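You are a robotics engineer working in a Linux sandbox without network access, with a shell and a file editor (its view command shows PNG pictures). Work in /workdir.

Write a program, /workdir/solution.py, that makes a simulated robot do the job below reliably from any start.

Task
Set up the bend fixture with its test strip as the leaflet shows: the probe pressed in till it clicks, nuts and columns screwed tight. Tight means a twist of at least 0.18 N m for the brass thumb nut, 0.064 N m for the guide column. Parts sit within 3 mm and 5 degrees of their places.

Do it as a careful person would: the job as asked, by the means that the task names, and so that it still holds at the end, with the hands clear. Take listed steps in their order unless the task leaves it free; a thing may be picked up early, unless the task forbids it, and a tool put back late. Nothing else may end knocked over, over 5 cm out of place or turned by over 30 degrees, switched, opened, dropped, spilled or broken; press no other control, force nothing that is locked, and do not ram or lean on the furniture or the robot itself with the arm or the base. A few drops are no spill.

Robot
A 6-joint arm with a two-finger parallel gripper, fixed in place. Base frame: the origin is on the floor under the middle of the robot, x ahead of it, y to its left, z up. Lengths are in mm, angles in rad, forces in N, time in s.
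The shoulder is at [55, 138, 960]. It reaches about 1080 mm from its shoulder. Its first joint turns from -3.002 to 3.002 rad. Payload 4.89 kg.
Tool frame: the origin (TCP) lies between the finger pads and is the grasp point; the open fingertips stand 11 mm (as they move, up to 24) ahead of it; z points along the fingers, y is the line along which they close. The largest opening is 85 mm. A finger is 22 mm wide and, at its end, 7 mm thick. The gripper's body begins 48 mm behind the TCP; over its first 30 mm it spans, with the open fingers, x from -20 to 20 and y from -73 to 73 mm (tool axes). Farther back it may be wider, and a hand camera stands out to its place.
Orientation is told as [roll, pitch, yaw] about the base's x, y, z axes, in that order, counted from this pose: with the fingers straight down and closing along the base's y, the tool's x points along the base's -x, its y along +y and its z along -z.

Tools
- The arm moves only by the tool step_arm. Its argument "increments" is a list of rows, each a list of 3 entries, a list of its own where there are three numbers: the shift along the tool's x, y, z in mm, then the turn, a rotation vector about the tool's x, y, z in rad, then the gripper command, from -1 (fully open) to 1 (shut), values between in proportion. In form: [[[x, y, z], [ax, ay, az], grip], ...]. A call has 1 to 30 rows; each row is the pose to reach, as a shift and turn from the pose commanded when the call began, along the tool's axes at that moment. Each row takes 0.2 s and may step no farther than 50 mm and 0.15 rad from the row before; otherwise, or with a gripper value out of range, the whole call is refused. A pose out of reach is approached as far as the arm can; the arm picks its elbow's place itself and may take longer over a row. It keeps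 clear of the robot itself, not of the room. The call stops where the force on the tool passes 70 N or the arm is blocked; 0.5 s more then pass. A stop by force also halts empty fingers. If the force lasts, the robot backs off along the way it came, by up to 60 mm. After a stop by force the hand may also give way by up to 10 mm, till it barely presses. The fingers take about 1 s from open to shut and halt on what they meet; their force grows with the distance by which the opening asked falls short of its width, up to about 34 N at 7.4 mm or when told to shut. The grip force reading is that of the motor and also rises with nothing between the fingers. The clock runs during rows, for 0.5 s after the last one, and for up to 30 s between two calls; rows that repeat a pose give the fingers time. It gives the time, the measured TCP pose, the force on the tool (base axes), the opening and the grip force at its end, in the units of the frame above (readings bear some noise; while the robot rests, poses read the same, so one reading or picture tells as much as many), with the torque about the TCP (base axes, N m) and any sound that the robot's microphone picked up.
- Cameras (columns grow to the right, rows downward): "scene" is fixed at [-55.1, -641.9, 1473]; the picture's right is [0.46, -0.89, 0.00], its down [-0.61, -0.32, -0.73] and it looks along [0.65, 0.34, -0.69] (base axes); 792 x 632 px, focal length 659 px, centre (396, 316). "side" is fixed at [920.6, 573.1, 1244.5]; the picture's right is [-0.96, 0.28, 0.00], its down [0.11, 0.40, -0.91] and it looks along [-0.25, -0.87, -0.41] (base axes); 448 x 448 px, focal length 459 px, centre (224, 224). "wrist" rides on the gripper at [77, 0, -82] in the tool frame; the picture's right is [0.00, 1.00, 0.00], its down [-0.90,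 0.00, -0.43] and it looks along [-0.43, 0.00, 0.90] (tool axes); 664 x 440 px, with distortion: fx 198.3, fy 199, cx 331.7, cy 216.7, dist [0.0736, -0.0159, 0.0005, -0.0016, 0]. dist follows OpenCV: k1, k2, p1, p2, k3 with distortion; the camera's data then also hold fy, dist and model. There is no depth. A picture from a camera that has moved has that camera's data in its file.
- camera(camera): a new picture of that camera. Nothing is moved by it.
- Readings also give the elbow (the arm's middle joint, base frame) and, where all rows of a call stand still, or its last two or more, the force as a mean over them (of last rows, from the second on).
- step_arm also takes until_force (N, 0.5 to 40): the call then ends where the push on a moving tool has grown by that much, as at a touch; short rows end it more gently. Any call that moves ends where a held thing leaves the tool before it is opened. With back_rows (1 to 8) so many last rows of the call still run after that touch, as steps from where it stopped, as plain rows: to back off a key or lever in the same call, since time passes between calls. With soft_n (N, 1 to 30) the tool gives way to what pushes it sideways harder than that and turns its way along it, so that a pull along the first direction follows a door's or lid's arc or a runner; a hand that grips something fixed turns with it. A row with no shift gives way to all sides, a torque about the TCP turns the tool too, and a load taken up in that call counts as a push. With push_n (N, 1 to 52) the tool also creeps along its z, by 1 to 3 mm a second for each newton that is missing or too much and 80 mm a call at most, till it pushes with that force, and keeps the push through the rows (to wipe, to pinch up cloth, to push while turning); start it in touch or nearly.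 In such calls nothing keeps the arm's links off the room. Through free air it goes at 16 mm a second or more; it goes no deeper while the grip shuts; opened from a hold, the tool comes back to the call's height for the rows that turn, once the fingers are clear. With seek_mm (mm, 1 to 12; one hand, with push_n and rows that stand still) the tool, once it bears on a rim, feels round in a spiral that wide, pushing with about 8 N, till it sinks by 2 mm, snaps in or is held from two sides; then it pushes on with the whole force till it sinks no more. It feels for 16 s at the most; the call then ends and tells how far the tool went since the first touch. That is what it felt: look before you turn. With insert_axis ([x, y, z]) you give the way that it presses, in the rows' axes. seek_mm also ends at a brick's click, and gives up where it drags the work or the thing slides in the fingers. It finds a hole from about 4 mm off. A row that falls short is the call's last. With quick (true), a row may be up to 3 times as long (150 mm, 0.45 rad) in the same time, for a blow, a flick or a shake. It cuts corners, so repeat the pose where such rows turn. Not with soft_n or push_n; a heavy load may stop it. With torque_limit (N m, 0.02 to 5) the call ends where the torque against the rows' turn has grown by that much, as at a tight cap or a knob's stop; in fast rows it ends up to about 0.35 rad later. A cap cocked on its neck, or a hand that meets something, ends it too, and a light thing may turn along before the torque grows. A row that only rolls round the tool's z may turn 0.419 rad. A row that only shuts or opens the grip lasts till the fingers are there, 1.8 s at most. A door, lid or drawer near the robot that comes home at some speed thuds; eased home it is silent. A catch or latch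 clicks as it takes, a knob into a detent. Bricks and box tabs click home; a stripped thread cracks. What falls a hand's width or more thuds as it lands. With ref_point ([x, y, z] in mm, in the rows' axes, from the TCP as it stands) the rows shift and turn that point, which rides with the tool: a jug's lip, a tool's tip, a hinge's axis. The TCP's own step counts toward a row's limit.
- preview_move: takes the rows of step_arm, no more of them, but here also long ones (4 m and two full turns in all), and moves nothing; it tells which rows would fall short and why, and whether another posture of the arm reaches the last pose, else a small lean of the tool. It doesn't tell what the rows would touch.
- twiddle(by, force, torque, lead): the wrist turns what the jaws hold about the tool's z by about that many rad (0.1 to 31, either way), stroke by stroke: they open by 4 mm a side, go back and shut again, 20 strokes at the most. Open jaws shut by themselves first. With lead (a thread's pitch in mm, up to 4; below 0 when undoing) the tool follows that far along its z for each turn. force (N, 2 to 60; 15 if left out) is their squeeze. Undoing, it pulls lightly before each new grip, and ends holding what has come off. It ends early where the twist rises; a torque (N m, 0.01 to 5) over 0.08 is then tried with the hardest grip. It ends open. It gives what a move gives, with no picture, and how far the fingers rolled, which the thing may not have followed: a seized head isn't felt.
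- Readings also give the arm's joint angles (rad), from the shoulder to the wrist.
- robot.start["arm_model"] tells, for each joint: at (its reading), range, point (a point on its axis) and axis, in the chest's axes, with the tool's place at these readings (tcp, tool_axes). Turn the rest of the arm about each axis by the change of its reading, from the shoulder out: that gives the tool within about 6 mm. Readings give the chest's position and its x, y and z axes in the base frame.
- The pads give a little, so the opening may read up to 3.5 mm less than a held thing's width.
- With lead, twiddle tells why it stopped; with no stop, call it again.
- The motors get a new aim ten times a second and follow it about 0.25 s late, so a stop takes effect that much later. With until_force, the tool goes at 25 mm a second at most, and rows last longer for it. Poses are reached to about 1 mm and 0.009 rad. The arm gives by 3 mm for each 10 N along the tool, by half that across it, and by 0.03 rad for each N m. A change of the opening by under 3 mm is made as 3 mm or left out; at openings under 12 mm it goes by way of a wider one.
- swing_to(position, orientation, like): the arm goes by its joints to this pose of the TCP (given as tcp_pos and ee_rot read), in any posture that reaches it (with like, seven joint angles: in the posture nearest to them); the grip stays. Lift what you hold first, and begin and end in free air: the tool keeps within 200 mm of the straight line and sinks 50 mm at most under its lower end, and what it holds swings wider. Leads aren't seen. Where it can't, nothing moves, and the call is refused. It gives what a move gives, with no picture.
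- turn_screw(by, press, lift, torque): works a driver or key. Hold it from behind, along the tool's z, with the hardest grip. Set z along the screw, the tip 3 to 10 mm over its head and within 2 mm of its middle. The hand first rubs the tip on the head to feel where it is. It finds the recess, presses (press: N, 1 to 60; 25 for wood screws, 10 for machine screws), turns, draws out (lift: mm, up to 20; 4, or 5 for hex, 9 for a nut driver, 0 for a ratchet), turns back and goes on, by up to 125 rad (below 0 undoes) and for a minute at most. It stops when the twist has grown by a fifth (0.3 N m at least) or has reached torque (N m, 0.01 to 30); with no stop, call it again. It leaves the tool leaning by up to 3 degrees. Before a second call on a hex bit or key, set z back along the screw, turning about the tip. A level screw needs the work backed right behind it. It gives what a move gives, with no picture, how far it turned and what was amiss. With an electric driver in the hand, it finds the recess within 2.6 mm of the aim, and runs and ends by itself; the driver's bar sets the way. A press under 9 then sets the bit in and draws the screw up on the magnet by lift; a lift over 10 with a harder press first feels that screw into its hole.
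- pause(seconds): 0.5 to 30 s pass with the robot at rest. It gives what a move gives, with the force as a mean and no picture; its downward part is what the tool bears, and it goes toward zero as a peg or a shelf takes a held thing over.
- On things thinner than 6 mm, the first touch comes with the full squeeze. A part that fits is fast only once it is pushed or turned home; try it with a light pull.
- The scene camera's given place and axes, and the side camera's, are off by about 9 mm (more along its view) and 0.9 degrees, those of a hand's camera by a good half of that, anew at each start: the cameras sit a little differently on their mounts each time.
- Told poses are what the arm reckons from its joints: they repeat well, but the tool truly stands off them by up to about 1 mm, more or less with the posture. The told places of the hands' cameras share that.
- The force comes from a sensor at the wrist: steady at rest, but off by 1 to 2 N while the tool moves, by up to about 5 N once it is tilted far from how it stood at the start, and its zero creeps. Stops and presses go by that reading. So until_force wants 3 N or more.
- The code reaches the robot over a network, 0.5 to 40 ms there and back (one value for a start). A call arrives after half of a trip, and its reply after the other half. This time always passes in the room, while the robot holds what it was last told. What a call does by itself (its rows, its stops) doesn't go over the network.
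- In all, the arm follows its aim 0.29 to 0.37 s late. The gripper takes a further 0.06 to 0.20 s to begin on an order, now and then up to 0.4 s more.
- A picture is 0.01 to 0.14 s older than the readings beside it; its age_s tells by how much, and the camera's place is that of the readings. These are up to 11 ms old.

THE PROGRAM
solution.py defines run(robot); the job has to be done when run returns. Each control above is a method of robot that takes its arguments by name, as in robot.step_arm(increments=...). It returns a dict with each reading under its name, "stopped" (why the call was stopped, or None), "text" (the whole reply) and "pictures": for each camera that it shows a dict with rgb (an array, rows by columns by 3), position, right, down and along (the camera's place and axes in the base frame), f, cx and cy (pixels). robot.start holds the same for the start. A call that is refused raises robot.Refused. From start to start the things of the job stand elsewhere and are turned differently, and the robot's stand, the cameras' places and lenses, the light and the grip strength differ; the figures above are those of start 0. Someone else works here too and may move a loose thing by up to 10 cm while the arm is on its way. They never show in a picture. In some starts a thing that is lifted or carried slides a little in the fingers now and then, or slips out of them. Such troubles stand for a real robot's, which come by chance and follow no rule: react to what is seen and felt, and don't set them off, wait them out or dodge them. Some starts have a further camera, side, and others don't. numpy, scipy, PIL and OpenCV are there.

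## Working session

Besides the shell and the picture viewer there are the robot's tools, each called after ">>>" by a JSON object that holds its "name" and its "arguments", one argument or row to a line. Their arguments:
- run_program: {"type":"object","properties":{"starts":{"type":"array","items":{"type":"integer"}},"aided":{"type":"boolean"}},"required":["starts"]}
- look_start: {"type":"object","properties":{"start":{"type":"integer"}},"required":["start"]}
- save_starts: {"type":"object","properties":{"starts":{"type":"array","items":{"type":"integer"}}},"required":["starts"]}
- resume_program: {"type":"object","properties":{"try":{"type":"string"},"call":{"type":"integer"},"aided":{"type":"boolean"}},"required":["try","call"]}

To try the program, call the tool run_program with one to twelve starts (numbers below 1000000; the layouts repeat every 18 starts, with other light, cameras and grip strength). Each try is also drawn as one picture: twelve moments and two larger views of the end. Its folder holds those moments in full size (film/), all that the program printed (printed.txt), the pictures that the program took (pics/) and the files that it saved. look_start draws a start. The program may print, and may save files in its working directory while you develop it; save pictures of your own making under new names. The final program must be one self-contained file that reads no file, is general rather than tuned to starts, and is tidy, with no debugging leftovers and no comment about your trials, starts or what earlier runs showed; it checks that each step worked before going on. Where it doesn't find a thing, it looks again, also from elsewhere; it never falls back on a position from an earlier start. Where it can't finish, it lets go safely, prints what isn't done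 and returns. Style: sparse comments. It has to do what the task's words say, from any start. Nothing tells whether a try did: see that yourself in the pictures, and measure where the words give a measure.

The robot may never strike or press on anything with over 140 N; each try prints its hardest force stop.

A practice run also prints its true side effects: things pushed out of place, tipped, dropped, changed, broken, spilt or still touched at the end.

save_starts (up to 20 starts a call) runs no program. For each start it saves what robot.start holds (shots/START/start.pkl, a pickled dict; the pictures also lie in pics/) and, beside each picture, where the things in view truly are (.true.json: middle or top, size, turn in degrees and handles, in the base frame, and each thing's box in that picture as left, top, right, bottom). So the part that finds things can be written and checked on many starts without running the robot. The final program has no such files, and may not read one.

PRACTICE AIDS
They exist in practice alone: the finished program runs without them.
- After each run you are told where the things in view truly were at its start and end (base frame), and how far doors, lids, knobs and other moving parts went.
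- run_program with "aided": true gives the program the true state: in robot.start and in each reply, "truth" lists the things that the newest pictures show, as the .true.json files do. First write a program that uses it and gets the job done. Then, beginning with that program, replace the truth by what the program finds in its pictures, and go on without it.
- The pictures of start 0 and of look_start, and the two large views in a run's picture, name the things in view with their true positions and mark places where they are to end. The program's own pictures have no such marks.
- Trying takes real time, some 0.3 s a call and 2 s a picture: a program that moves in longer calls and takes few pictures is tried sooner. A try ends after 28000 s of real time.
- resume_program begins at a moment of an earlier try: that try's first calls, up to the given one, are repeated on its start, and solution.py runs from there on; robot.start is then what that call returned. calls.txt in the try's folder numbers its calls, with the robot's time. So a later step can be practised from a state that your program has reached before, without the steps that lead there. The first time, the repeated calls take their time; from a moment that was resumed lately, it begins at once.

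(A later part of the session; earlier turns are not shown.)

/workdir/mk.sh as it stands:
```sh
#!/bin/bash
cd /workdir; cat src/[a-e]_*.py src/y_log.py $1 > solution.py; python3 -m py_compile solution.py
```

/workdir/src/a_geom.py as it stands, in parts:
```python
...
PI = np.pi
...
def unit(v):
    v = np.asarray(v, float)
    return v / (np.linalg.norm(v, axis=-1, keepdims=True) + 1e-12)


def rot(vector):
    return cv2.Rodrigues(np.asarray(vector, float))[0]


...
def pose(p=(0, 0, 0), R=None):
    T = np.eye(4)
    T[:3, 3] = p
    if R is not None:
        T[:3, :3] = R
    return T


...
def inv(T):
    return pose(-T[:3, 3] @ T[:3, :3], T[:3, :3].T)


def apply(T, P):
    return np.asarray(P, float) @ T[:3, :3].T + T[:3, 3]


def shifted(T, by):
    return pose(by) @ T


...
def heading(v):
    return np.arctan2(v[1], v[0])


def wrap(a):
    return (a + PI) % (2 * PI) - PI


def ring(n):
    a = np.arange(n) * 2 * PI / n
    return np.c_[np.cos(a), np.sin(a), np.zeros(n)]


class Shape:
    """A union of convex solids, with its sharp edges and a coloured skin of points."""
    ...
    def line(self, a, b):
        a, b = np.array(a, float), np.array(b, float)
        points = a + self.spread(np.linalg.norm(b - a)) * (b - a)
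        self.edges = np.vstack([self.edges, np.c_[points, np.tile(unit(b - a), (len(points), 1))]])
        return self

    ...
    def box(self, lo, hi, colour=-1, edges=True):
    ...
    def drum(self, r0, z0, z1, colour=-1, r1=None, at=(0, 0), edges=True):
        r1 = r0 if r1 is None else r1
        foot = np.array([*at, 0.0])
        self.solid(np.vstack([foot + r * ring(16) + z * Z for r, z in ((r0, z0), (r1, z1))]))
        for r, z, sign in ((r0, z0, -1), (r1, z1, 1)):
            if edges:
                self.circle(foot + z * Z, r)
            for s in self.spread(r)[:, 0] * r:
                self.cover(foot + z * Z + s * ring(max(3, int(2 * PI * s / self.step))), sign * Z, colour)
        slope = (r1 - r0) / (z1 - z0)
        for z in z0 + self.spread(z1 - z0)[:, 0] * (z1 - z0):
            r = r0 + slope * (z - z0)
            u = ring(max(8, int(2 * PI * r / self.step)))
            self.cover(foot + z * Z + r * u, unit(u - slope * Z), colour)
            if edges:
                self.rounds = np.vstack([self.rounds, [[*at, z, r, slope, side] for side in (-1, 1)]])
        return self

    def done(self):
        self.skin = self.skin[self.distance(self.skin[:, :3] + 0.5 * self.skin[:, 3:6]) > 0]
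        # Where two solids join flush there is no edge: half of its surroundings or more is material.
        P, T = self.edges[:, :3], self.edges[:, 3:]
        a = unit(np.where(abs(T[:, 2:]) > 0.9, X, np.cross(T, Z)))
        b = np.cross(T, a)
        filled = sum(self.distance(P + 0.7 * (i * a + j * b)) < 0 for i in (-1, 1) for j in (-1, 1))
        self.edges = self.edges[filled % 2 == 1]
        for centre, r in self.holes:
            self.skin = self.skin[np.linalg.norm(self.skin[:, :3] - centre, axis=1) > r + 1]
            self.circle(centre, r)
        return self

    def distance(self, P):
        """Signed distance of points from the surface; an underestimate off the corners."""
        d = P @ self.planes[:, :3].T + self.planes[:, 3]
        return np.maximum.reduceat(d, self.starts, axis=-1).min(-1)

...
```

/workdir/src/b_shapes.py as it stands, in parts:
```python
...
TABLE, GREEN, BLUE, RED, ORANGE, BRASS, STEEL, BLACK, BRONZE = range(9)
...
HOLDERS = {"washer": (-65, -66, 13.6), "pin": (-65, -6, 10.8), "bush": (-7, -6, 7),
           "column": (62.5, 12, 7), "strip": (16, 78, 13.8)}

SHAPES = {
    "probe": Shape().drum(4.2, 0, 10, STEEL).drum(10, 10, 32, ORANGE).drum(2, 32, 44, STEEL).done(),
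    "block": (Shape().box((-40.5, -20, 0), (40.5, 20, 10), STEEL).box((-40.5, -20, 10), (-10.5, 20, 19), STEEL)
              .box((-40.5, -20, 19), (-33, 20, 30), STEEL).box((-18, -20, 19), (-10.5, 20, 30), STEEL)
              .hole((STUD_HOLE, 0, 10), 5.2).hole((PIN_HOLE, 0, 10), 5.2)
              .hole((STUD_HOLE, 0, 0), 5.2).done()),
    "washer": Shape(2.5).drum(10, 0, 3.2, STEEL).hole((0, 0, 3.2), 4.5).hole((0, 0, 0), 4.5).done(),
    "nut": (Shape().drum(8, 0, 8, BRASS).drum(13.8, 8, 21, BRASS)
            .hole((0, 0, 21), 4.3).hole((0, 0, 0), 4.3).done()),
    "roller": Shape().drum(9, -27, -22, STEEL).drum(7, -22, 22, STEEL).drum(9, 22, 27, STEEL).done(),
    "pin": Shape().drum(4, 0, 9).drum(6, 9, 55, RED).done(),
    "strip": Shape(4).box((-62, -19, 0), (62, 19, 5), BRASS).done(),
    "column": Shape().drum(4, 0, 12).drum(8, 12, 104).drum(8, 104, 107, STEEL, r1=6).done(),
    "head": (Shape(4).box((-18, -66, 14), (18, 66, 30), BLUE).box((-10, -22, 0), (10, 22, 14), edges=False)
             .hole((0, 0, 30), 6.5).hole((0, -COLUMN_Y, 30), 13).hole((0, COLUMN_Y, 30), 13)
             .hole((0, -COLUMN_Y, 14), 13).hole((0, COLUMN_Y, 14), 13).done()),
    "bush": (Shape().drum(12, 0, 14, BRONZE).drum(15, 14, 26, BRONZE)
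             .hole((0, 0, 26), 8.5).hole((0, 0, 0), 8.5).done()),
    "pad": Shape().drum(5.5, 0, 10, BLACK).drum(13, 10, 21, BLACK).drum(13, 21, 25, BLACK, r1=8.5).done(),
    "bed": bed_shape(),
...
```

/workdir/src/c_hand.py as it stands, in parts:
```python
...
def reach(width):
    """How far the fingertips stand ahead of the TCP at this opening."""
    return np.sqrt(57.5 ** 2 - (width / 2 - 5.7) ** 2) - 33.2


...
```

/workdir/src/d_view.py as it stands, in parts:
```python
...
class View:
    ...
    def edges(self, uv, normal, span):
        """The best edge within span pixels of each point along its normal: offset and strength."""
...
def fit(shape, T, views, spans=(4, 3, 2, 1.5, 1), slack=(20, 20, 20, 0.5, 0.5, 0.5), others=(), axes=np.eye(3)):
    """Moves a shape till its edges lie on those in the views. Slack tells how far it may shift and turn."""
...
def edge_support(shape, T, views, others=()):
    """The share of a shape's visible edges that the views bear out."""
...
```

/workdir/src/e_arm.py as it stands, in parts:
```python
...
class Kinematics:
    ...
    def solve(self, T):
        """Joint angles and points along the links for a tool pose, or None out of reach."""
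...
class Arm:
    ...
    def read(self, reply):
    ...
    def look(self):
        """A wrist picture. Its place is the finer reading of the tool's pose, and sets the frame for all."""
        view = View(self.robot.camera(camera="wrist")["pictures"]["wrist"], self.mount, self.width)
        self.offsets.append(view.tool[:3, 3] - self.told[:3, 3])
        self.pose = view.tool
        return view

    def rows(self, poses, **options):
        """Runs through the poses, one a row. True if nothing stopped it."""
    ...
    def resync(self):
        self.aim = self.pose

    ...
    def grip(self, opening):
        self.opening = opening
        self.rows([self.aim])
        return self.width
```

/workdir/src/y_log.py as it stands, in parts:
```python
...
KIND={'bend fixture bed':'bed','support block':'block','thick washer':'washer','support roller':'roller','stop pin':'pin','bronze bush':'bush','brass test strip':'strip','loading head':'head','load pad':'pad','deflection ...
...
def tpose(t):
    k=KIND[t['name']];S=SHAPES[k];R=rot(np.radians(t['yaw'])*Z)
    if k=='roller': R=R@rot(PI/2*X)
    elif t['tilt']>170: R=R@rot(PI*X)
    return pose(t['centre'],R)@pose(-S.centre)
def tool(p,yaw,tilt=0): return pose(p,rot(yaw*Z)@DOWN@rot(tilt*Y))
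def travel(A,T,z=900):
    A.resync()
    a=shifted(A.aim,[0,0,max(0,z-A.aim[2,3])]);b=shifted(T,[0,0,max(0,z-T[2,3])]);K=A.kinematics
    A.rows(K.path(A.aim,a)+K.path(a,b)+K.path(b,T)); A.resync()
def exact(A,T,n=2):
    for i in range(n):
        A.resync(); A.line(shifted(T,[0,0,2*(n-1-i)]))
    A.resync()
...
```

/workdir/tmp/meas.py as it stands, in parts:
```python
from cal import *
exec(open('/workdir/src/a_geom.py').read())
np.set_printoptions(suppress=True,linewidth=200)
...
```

View /workdir/tmp/a.png

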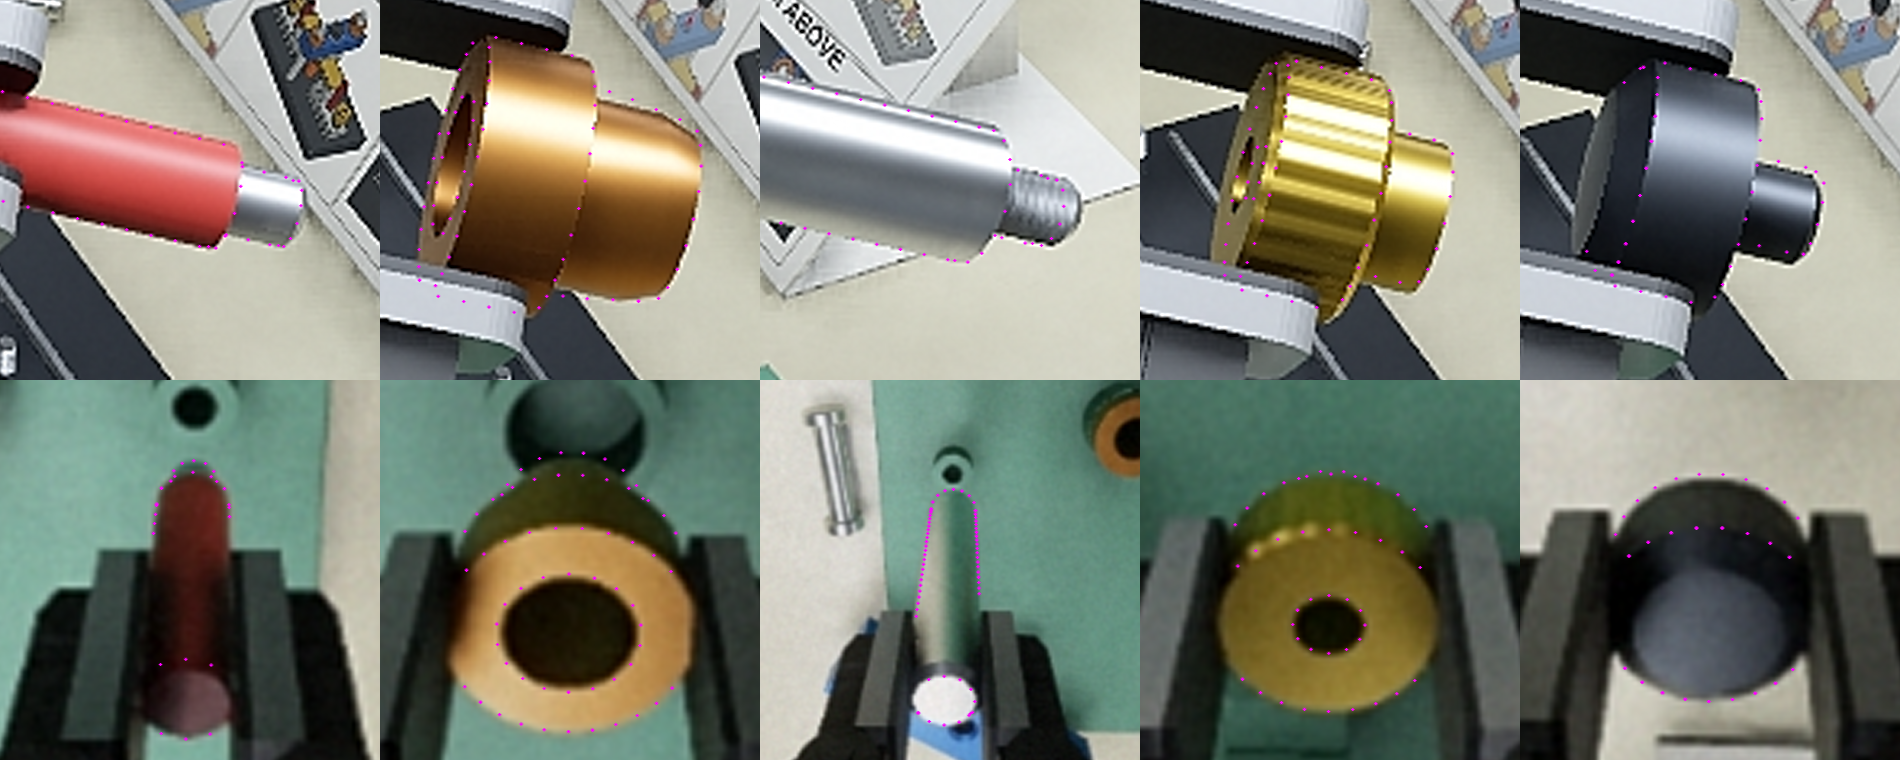

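View /workdir/tmp/b.png

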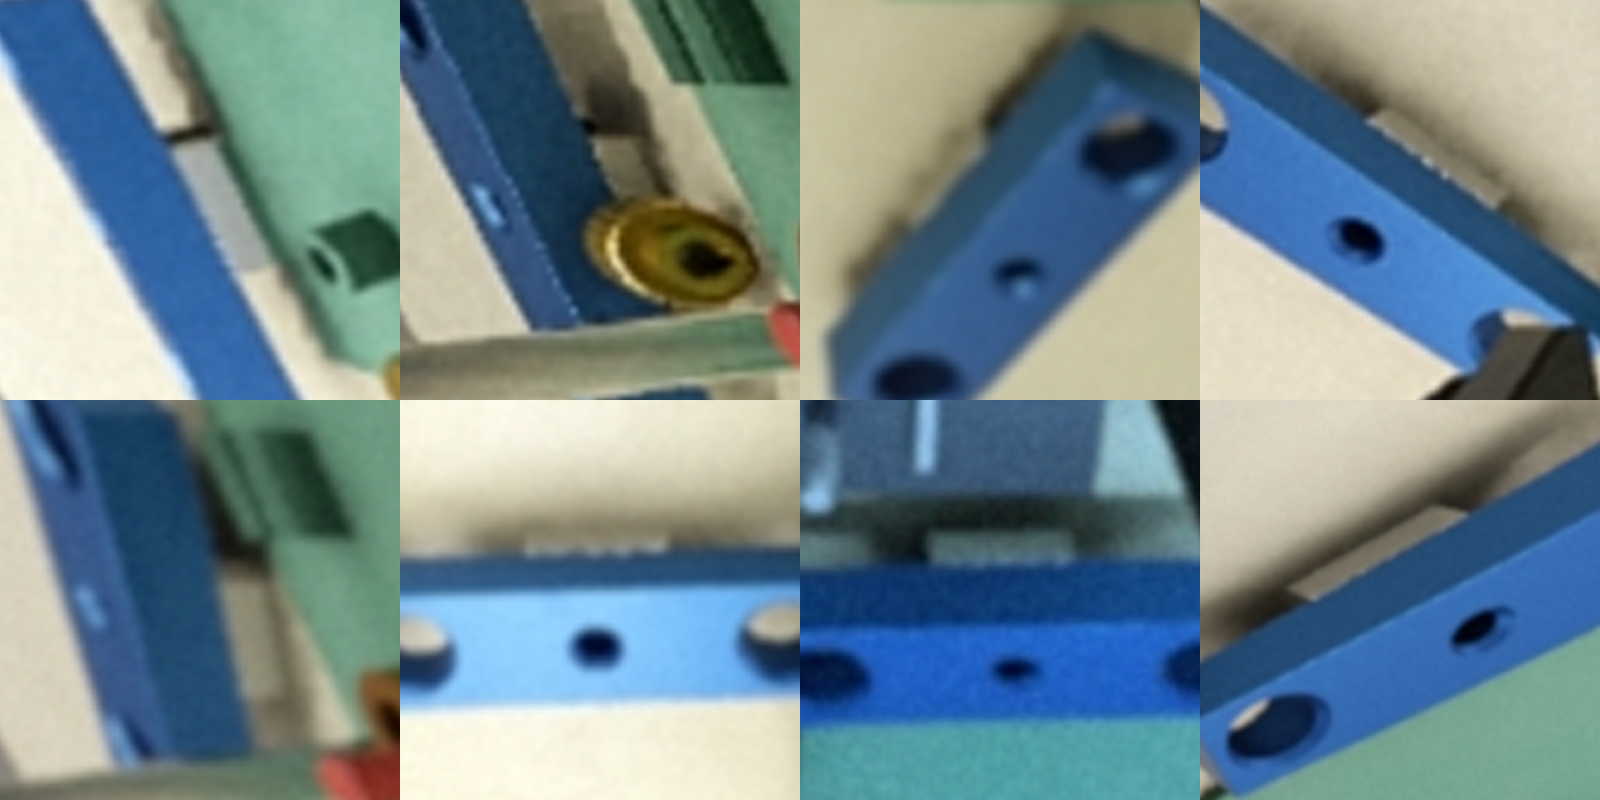

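```bash
cd /workdir; python3 - <<'E'
s=open('src/b_shapes.py').read()
s=s.replace("drum(8, 0, 8, BRASS).drum(13.8, 8, 21, BRASS)","drum(8.7, 0, 9, BRASS).drum(13.4, 9, 21, BRASS)")
s=s.replace("drum(4, 0, 9).drum(6, 9, 55, RED)","drum(4, 0, 8).drum(6, 8, 55, RED)")
s=s.replace("drum(4, 0, 12).drum(8, 12, 104).drum(8, 104, 107, STEEL, r1=6)","drum(4, 0, 9).drum(7.9, 9, 104).drum(7.9, 104, 107, STEEL, r1=6)")
s=s.replace("box((-10, -22, 0), (10, 22, 14), edges=False)","box((-17, -22, 0), (17, 22, 14), edges=False)")
s=s.replace("Shape().drum(12, 0, 14, BRONZE).drum(15","Shape().drum(10.2, 0, 5, BRONZE, r1=11.7).drum(11.7, 5, 14, BRONZE).drum(15")
s=s.replace("drum(5.5, 0, 10, BLACK).drum(13, 10, 21, BLACK).drum(13, 21, 25, BLACK, r1=8.5)","drum(5, 0, 10, BLACK).drum(13, 10, 22, BLACK).drum(13, 22, 25, BLACK, r1=9)")
s=s.replace('"column": (62.5, 12, 7)','"column": (62, 12, 9)')
open('src/b_shapes.py','w').write(s)
s=open('src/a_geom.py').read()
s=s.replace("""        # Where two solids join flush there is no edge: half of its surroundings or more is material.
        P, T = self.edges[:, :3], self.edges[:, 3:]
        a = unit(np.where(abs(T[:, 2:]) > 0.9, X, np.cross(T, Z)))
        b = np.cross(T, a)
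        filled = sum(self.distance(P + 0.7 * (i * a + j * b)) < 0 for i in (-1, 1) for j in (-1, 1))
        self.edges = self.edges[filled % 2 == 1]
""","""        # Where two solids join flush there is no edge: half of what surrounds it is material.
        self.edges = self.edges[np.unique(self.edges[:, :3].round(2), axis=0, return_index=True)[1]]
        P, T = self.edges[:, :3], self.edges[:, 3:]
        a = unit(np.where(abs(T[:, 2:]) > 0.9, X, np.cross(T, Z)))
        around = ring(24) @ rot(0.13 * Z)
        filled = np.mean([self.distance(P + 1.5 * (i * a + j * np.cross(T, a))) < 0.1 for i, j, _ in around], 0)
        self.edges = self.edges[(abs(filled - 0.5) > 0.07) & (filled < 0.9)]
""").replace("r * ring(16) + z * Z","1.01 * r * ring(16) + z * Z")
open('src/a_geom.py','w').write(s)
E
cat > tmp/e2lib.py <<'E'
class Q:
    def __init__(s,r):
        s.r=r; s.A=A=Arm(r); A.mount=pose([1.68,-.62,-2.84],rot(np.radians([.085,-.04,-.532]))); s.bed=pose([589.55,-244.53,740.7],rot(np.radians(-134.83)*Z))
        A.look(); A.resync()
    def true(s,k,near):
        s.r.camera(camera='scene')
        return min([shifted(tpose(t),[-.5,-.5,.7]) for t in s.r.truth if KIND[t['name']]==k],key=lambda T:np.linalg.norm(T[:2,3]-near))
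    def pick(s,k,T,grasp,w,slack=(20,20,20,.01,.01,.5)):
        A=s.A;S=SHAPES[k];s.r.tag=k;print('PICK',k,s.r.n)
        G=grasp(T);A.opening=w+14;up=shifted(G,[0,0,45])
        travel(A,shifted(up@pose((-70,0,0)),[0,0,30])); v1=A.look(); travel(A,up,0); v2=A.look()
        T=fit(S,T,[v1,v2],slack=slack); print(k,T[:3,3],T[:3,2],edge_support(S,T,[v1,v2]))
        return s.take(k,T,grasp(T))
    def take(s,k,T,G):
        A=s.A;exact(A,G);A.grip(0);H=inv(A.pose)@T;H[1,3]=(inv(G)@T)[1,3];print('width',A.width);A.line(shifted(G,[0,0,40]),8);v=A.look()
        F=inv(v.tool)@fit(SHAPES[k],v.tool@H,[v],slack=(1,1,.3,.01,.01,.01));print('inhand',F[:3,3]-H[:3,3]);return H
    def over(s,G,h):
        A=s.A;travel(A,shifted(G,[0,0,h+12]),max(900,G[2,3]+h+20));A.look();exact(A,shifted(G,[0,0,h+1.5]));print('goal',G[:3,3]-np.mean(A.offsets,0),'err',(A.pose-G)[:2,3])
    def down(s,G,f=5,more=3):
        A=s.A;A.line(shifted(A.aim,[0,0,G[2,3]-more-A.aim[2,3]]),1.5,until_force=f);d=A.pose[2,3]-G[2,3];print('above goal',round(d,1));return d
    def seat(s,G):
        if s.down(G)>2.5:
            s.A.rows([s.A.aim]*3,push_n=8,seek_mm=3);s.down(G)
    def leave(s,w,h=40):
        A=s.A;A.look();A.grip(w+8);A.line(shifted(A.aim,[0,0,h]));A.look()
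E
cat tmp/e2lib.py - > tmp/e2.py <<'E'
def main(r):
    q=Q(r);A=q.A;bed=q.bed;by=heading(bed[:3,0])
    A.opening=20;G=tool(apply(bed,[25,-40,20+reach(20)]),-.8);travel(A,shifted(G,[0,0,6]));q.down(G,3);A.look();print((A.pose-G)[2,3]);A.line(shifted(G,[0,0,30]))
    S=SHAPES['probe'];c=np.array([917.5,19.5,750.7])
    travel(A,tool(c+[0,0,90],0.8+PI/2));v1=A.look();travel(A,tool(c+[0,0,90],-.8));v2=A.look()
    T=max([fit(S,pose(c,rot(a*Z)@rot(PI/2*Y))@pose(-S.centre),[v1,v2]) for a in np.arange(0,6.28,.4)],key=lambda T:edge_support(S,T,[v1,v2]))
    print(T); a=heading(T[:3,2]); ya=a if abs(wrap(a+.8))<1.6 else wrap(a+PI)
    A.opening=32;H=q.take('probe',T,tool(apply(T,[0,0,21])+[0,0,reach(20)-3],ya))
    T=bed@pose((120,-130,10),rot(PI/2*Y))@pose((0,0,-21)); G=tool(apply(T,[0,0,21])+[0,0,reach(20)-3],wrap(heading(T[:3,2])+ya-a))
    q.over(G,3);q.down(G);q.leave(24);v1=A.look()
    T=fit(S,T,[v1],slack=(9,9,.1,.1,.1,.1)); a=heading(T[:3,2]); print(apply(inv(bed)@T,[0,0,21]))
    G=tool(apply(T,[0,0,21]),a,np.radians(38))
    print(G[:3,2]@T[:3,2],G[:3,0])
    G=G@pose((0,0,-reach(20)+3)); travel(A,shifted(G,[0,0,30]),820);H=q.take('probe',T,G)
    G=max([bed@pose((0,0,10),rot(a*Z))@inv(H) for a in np.arange(0,6.28,.1)],key=lambda G:G[:3,2]@bed[:3,1]); print(A.kinematics.solve(G)[0])
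    q.over(G,10);q.down(G,8);r.camera(camera='scene');A.look();A.grip(30);A.line(A.aim@pose((0,0,-35)));A.look()
    G=tool(apply(bed,[0,0,20+4+reach(20)]),-.8);A.opening=34;travel(A,shifted(G,[0,0,50]),0);A.look()
E
./mk.sh tmp/e2.py
```

```text
(no output)
```

>>> {"name": "run_program", "arguments": {
  "starts": [6],
  "aided": true
}}

```text
start 6: the program ran to its end; ended at 71 s after 45 calls; force stops 0; side effects: none; picture: runs/008_start6/film.png
truly, at the start (base frame, mm): bend fixture bed middle [590.0, -244.0, 763.0], turned -135.0 degrees; support block middle [838.0, 159.0, 755.0], turned 177.0 degrees; thick washer middle [706.0, -21.0, 755.0], turned -135.0 degrees; support roller middle [799.0, -221.0, 749.0], turned 3.0 degrees; stop pin middle [748.0, -64.0, 778.0], turned -135.0 degrees; bronze bush middle [789.0, -23.0, 760.0], turned -135.0 degrees; support block middle [486.0, -108.0, 755.0], turned -120.0 degrees; thick washer middle [368.0, -359.0, 755.0], turned -135.0 degrees; support roller middle [298.0, -542.0, 749.0], turned 49.0 degrees; stop pin middle [410.0, -402.0, 778.0], turned -135.0 degrees; bronze bush middle [369.0, -443.0, 760.0], turned -135.0 degrees; brass test strip middle [865.0, -66.0, 756.0], turned -135.0 degrees; loading head middle [421.0, -588.0, 761.0], turned 100.0 degrees; load pad middle [548.0, -438.0, 752.0], turned -119.0 degrees; deflection probe middle [918.0, 20.0, 750.0], turned -65.0 degrees; brass thumb nut middle [745.0, 18.0, 756.0], turned -135.0 degrees
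truly, at the end (base frame, mm): bend fixture bed middle [590.0, -244.0, 763.0], turned -135.0 degrees; support block middle [838.0, 159.0, 755.0], turned 177.0 degrees; thick washer middle [706.0, -21.0, 755.0], turned -135.0 degrees; support roller middle [799.0, -221.0, 749.0], turned 3.0 degrees; stop pin middle [748.0, -64.0, 778.0], turned -135.0 degrees; bronze bush middle [789.0, -23.0, 760.0], turned -135.0 degrees; support block middle [486.0, -108.0, 755.0], turned -120.0 degrees; thick washer middle [368.0, -359.0, 755.0], turned -135.0 degrees; support roller middle [298.0, -542.0, 749.0], turned 49.0 degrees; stop pin middle [410.0, -402.0, 778.0], turned -135.0 degrees; bronze bush middle [369.0, -443.0, 760.0], turned -135.0 degrees; brass test strip middle [865.0, -66.0, 756.0], turned -135.0 degrees; loading head middle [421.0, -588.0, 761.0], turned 100.0 degrees; load pad middle [548.0, -438.0, 752.0], turned -119.0 degrees; deflection probe middle [570.0, -230.0, 770.0], turned -122.0 degrees; brass thumb nut middle [745.0, 18.0, 756.0], turned -135.0 degrees
  #3 t7.3 step_arm {'until_force': 3} p[544.1, -233.8, 783.9] r[0.0, 0.0, -0.797] F[0.1, -0.1, 0.4] M[0.04, 0.01, 0.0] w20.1 g0.1 stopped in row 7: the force on the tool changed by as much as was asked; the commanded pose now lies on the row's line, as far along as the tool got
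above goal -0.6
-0.8087536643064368
[[ -0.01  -0.91  -0.42 926.54]
 [  0.01  -0.42   0.91  -0.69]
 [ -1.     0.     0.01 750.12]
 [  0.     0.     0.     1.  ]]
width 19.5
inhand [-0.49 -0.12  0.07]
goal [ 413.5  -237.17  771.63] err [ 0.1  -0.03]
  #22 t42.1 step_arm {'until_force': 5} p[413.6, -237.3, 771.5] r[0.0, -0.003, 0.789] F[0.2, 0.2, 1.8] M[-0.04, 0.0, 0.0] w19.5 g44.4 stopped in row 6: the force on the tool changed by as much as was asked; the commanded pose now lies on the row's line, as far along as the tool got
above goal -0.1
[ 120.56 -129.91   10.05]
-0.5746943820681492 [0.55 0.57 0.62]
width 19.5
inhand [-0.02 -0.15 -0.  ]
[-0.64  1.13  2.08  4.16  1.67  0.07]
goal [ 577.66 -231.77  784.18] err [ 0.54 -0.03]
  #38 t66.1 step_arm {'until_force': 8} p[577.2, -231.5, 792.0] r[0.005, -0.948, -0.756] F[-2.3, -0.6, -2.6] M[-0.22, -0.4, 0.12] w19.5 g43.8 stopped in row 7: the force on the tool changed by as much as was asked; the commanded pose now lies on the row's line, as far along as the tool got
above goal 7.8
```

```bash
cd /workdir && ls src tmp runs && cat mk.sh && cat src/a_geom.py src/b_shapes.py
```

```text
runs:
002_start6
003_start6
004_start0
004_start1
004_start2
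005_start10
005_start11
005_start12
005_start13
005_start14
005_start3
005_start4
005_start5
005_start6
005_start7
005_start8
005_start9
006_start15
006_start16
006_start17
007_start6
008_start6

src:
a_geom.py
b_shapes.py
c_hand.py
d_view.py
e_arm.py
x0.py
x1.py
y_log.py

tmp:
a.png
b.png
c2.py
cal.py
cal0.npy
cal1.npy
cal10.npy
cal11.npy
cal12.npy
cal13.npy
cal14.npy
cal15.npy
cal16.npy
cal17.npy
cal2.npy
cal3.npy
cal4.npy
cal5.npy
cal6.npy
cal7.npy
cal8.npy
cal9.npy
dev.py
e1.py
e2.py
e2lib.py
m0.png
m1.png
m2.png
m2.py
meas.py
t1.py
t2.py
t3.py
truth.py
u.py
#!/bin/bash
cd /workdir; cat src/[a-e]_*.py src/y_log.py $1 > solution.py; python3 -m py_compile solution.py
"""Sets up the three-point bend fixture in the order of its leaflet.

Poses are 4x4 matrices in the base frame, in mm. Things are located by fitting their
shapes to wrist pictures; grasps and paths are planned against the same shapes.
"""
import functools
import itertools

import cv2
import numpy as np
from scipy import ndimage
from scipy.spatial import ConvexHull
from scipy.spatial.transform import Rotation

X, Y, Z = np.eye(3)
PI = np.pi


class Trouble(Exception):
    """A step did not work out."""


# ---------------------------------------------------------------- geometry

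def unit(v):
    v = np.asarray(v, float)
    return v / (np.linalg.norm(v, axis=-1, keepdims=True) + 1e-12)


def rot(vector):
    return cv2.Rodrigues(np.asarray(vector, float))[0]


def rotvec(R):
    return Rotation.from_matrix(R[:3, :3]).as_rotvec()


def pose(p=(0, 0, 0), R=None):
    T = np.eye(4)
    T[:3, 3] = p
    if R is not None:
        T[:3, :3] = R
    return T


def turn(vector):
    return pose(R=rot(vector))


def inv(T):
    return pose(-T[:3, 3] @ T[:3, :3], T[:3, :3].T)


def apply(T, P):
    return np.asarray(P, float) @ T[:3, :3].T + T[:3, 3]


def shifted(T, by):
    return pose(by) @ T


def turned(T, vector, about):
    return pose(about) @ turn(vector) @ pose(-np.asarray(about)) @ T


def swing(a, b):
    """The shortest rotation vector that takes direction a to b."""
    axis = np.cross(a, b)
    return unit(axis) * np.arctan2(np.linalg.norm(axis), np.dot(a, b))


def blend(A, B, t):
    return pose(A[:3, 3] + t * (B[:3, 3] - A[:3, 3]), A[:3, :3] @ rot(t * rotvec(inv(A) @ B)))


def apart(A, B):
    return np.linalg.norm(A[:3, 3] - B[:3, 3]), np.linalg.norm(rotvec(inv(A) @ B))


def heading(v):
    return np.arctan2(v[1], v[0])


def wrap(a):
    return (a + PI) % (2 * PI) - PI


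def ring(n):
    a = np.arange(n) * 2 * PI / n
    return np.c_[np.cos(a), np.sin(a), np.zeros(n)]


class Shape:
    """A union of convex solids, with its sharp edges and a coloured skin of points."""

    def __init__(self, step=3.0):
        self.step = step
        self.planes, self.starts = np.zeros((0, 4)), []
        self.corners = np.zeros((0, 3))
        self.edges = np.zeros((0, 6))
        self.rounds = np.zeros((0, 6))
        self.skin = np.zeros((0, 7))
        self.holes = []

    def spread(self, length):
        n = max(2, int(round(length / self.step)))
        return (np.arange(n)[:, None] + 0.5) / n

    def solid(self, corners):
        self.starts.append(len(self.planes))
        self.planes = np.vstack([self.planes, np.unique(ConvexHull(corners).equations.round(5), axis=0)])
        self.corners = np.vstack([self.corners, corners])
        self.centre = (self.corners.min(0) + self.corners.max(0)) / 2
        self.radius = np.linalg.norm(self.corners - self.centre, axis=1).max()

    def cover(self, points, normals, colour):
        normals = np.broadcast_to(normals, points.shape)
        self.skin = np.vstack([self.skin, np.c_[points, normals, np.full(len(points), colour)]])

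    def line(self, a, b):
        a, b = np.array(a, float), np.array(b, float)
        points = a + self.spread(np.linalg.norm(b - a)) * (b - a)
        self.edges = np.vstack([self.edges, np.c_[points, np.tile(unit(b - a), (len(points), 1))]])
        return self

    def circle(self, centre, r):
        u = ring(max(12, int(2 * PI * r / self.step)))
        self.edges = np.vstack([self.edges, np.c_[centre + r * u, np.cross(Z, u)]])
        return self

    def hole(self, centre, r):
        self.holes.append((np.array(centre, float), r))
        return self

    def box(self, lo, hi, colour=-1, edges=True):
        lo, hi = np.minimum(lo, hi).astype(float), np.maximum(lo, hi).astype(float)
        corners = np.array(list(itertools.product(*zip(lo, hi))))
        self.solid(corners)
        for a, b in itertools.combinations(corners, 2):
            if edges and np.count_nonzero(a - b) == 1:
                self.line(a, b)
        grid = [a + self.spread(b - a)[:, 0] * (b - a) for a, b in zip(lo, hi)]
        for k, (end, sign) in itertools.product(range(3), ((lo, -1), (hi, 1))):
            face = np.array(list(itertools.product(*grid[:k], [end[k]], *grid[k + 1:])))
            self.cover(face, sign * np.eye(3)[k], colour)
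        return self

    def drum(self, r0, z0, z1, colour=-1, r1=None, at=(0, 0), edges=True):
        r1 = r0 if r1 is None else r1
        foot = np.array([*at, 0.0])
        self.solid(np.vstack([foot + 1.01 * r * ring(16) + z * Z for r, z in ((r0, z0), (r1, z1))]))
        for r, z, sign in ((r0, z0, -1), (r1, z1, 1)):
            if edges:
                self.circle(foot + z * Z, r)
            for s in self.spread(r)[:, 0] * r:
                self.cover(foot + z * Z + s * ring(max(3, int(2 * PI * s / self.step))), sign * Z, colour)
        slope = (r1 - r0) / (z1 - z0)
        for z in z0 + self.spread(z1 - z0)[:, 0] * (z1 - z0):
            r = r0 + slope * (z - z0)
            u = ring(max(8, int(2 * PI * r / self.step)))
            self.cover(foot + z * Z + r * u, unit(u - slope * Z), colour)
            if edges:
                self.rounds = np.vstack([self.rounds, [[*at, z, r, slope, side] for side in (-1, 1)]])
        return self

    def done(self):
        self.skin = self.skin[self.distance(self.skin[:, :3] + 0.5 * self.skin[:, 3:6]) > 0]
        # Where two solids join flush there is no edge: half of what surrounds it is material.
        self.edges = self.edges[np.unique(self.edges[:, :3].round(2), axis=0, return_index=True)[1]]
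        P, T = self.edges[:, :3], self.edges[:, 3:]
        a = unit(np.where(abs(T[:, 2:]) > 0.9, X, np.cross(T, Z)))
        around = ring(24) @ rot(0.13 * Z)
        filled = np.mean([self.distance(P + 1.5 * (i * a + j * np.cross(T, a))) < 0.1 for i, j, _ in around], 0)
        self.edges = self.edges[(abs(filled - 0.5) > 0.07) & (filled < 0.9)]
        for centre, r in self.holes:
            self.skin = self.skin[np.linalg.norm(self.skin[:, :3] - centre, axis=1) > r + 1]
            self.circle(centre, r)
        return self

    def distance(self, P):
        """Signed distance of points from the surface; an underestimate off the corners."""
        d = P @ self.planes[:, :3].T + self.planes[:, 3]
        return np.maximum.reduceat(d, self.starts, axis=-1).min(-1)

    def hides(self, P, eye, grow=-0.25):
        """Whether the shape, grown by so much, lies between each point and the eye."""
        d0 = (P @ self.planes[:, :3].T + self.planes[:, 3] - grow).astype(np.float32)
        d1 = (self.planes[:, :3] @ eye + self.planes[:, 3] - grow).astype(np.float32)
        closing = d0 - d1
        t = d0 / np.where(closing == 0, np.float32(1e-6), closing)
        enter = np.maximum.reduceat(np.where(closing >= 0, t, 0), self.starts, axis=1)
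        leave = np.minimum.reduceat(np.where(closing < 0, t, 1), self.starts, axis=1)
        return (np.maximum(enter, 0) < np.minimum(leave, 1)).any(1)

    def contour(self, eye):
        """Points and tangents of the edges and outlines that show from the eye."""
        centre, (r, slope, side) = self.rounds[:, :3], self.rounds[:, 3:].T
        to = eye - centre
        c = (r + slope * to[:, 2]) / (np.hypot(to[:, 0], to[:, 1]) + 1e-9)
        a = np.arctan2(to[:, 1], to[:, 0]) + side * np.arccos(np.clip(c, -1, 1))
        u = np.c_[np.cos(a), np.sin(a), 0 * a]
        outline = np.c_[centre + r[:, None] * u, unit(slope[:, None] * u + Z)][abs(c) < 1]
        E = np.vstack([self.edges, outline])
        E = E[~self.hides(E[:, :3], eye)]
        return E[:, :3], E[:, 3:]


# ---------------------------------------------------------------- the things of the job

TABLE, GREEN, BLUE, RED, ORANGE, BRASS, STEEL, BLACK, BRONZE = range(9)
BED_TOP, BOARD_TOP, STUD_X, COLUMN_Y = 20.0, 6.0, 97.5, 49.0
STUD_HOLE, PIN_HOLE, GROOVE = 26.5, 0.0, -25.5


def bed_shape():
    bed = Shape(5).box((-125, -66, 0), (125, 66, BED_TOP), BLACK)
    for i in (-1, 1):
        bed.drum(4, BED_TOP, 46, at=(i * STUD_X, 0))
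        for j in (-1, 1):
            bed.box((i * 32, j * 22.3, BED_TOP), (i * 112, j * 26.3, BED_TOP + 5))
    for y in (-COLUMN_Y, 0, COLUMN_Y):
        bed.hole((0, y, BED_TOP), 5.2)
    return bed.done()


def board_shape(side):
    """A kit board with its holders; side is the way along x that leads away from the bed."""
    board = Shape(8).box((-94, -164, 0), (94, 164, BOARD_TOP), GREEN)
    board.drum(10, BOARD_TOP, 20, at=(33, 113) if side > 0 else (62, 136), edges=False)
    board.box((side * 45, -81, BOARD_TOP), (side * 71, -55, 22), edges=False)
    for kind, r, top in (("washer", 6, 14), ("pin", 8, 20), ("bush", 15, 20), ("column", 8, 20)):
        x, y, _ = HOLDERS[kind]
        board.drum(r, BOARD_TOP, top, at=(side * x, y), edges=False)
    return board.done()


HOLDERS = {"washer": (-65, -66, 13.6), "pin": (-65, -6, 10.8), "bush": (-7, -6, 7),
           "column": (62, 12, 9), "strip": (16, 78, 13.8)}

SHAPES = {
    "probe": Shape().drum(4.2, 0, 10, STEEL).drum(10, 10, 32, ORANGE).drum(2, 32, 44, STEEL).done(),
    "block": (Shape().box((-40.5, -20, 0), (40.5, 20, 10), STEEL).box((-40.5, -20, 10), (-10.5, 20, 19), STEEL)
              .box((-40.5, -20, 19), (-33, 20, 30), STEEL).box((-18, -20, 19), (-10.5, 20, 30), STEEL)
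              .hole((STUD_HOLE, 0, 10), 5.2).hole((PIN_HOLE, 0, 10), 5.2)
              .hole((STUD_HOLE, 0, 0), 5.2).done()),
    "washer": Shape(2.5).drum(10, 0, 3.2, STEEL).hole((0, 0, 3.2), 4.5).hole((0, 0, 0), 4.5).done(),
    "nut": (Shape().drum(8.7, 0, 9, BRASS).drum(13.4, 9, 21, BRASS)
            .hole((0, 0, 21), 4.3).hole((0, 0, 0), 4.3).done()),
    "roller": Shape().drum(9, -27, -22, STEEL).drum(7, -22, 22, STEEL).drum(9, 22, 27, STEEL).done(),
    "pin": Shape().drum(4, 0, 8).drum(6, 8, 55, RED).done(),
    "strip": Shape(4).box((-62, -19, 0), (62, 19, 5), BRASS).done(),
    "column": Shape().drum(4, 0, 9).drum(7.9, 9, 104).drum(7.9, 104, 107, STEEL, r1=6).done(),
    "head": (Shape(4).box((-18, -66, 14), (18, 66, 30), BLUE).box((-17, -22, 0), (17, 22, 14), edges=False)
             .hole((0, 0, 30), 6.5).hole((0, -COLUMN_Y, 30), 13).hole((0, COLUMN_Y, 30), 13)
             .hole((0, -COLUMN_Y, 14), 13).hole((0, COLUMN_Y, 14), 13).done()),
    "bush": (Shape().drum(10.2, 0, 5, BRONZE, r1=11.7).drum(11.7, 5, 14, BRONZE).drum(15, 14, 26, BRONZE)
             .hole((0, 0, 26), 8.5).hole((0, 0, 0), 8.5).done()),
    "pad": Shape().drum(5, 0, 10, BLACK).drum(13, 10, 22, BLACK).drum(13, 22, 25, BLACK, r1=9).done(),
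    "bed": bed_shape(),
}
```

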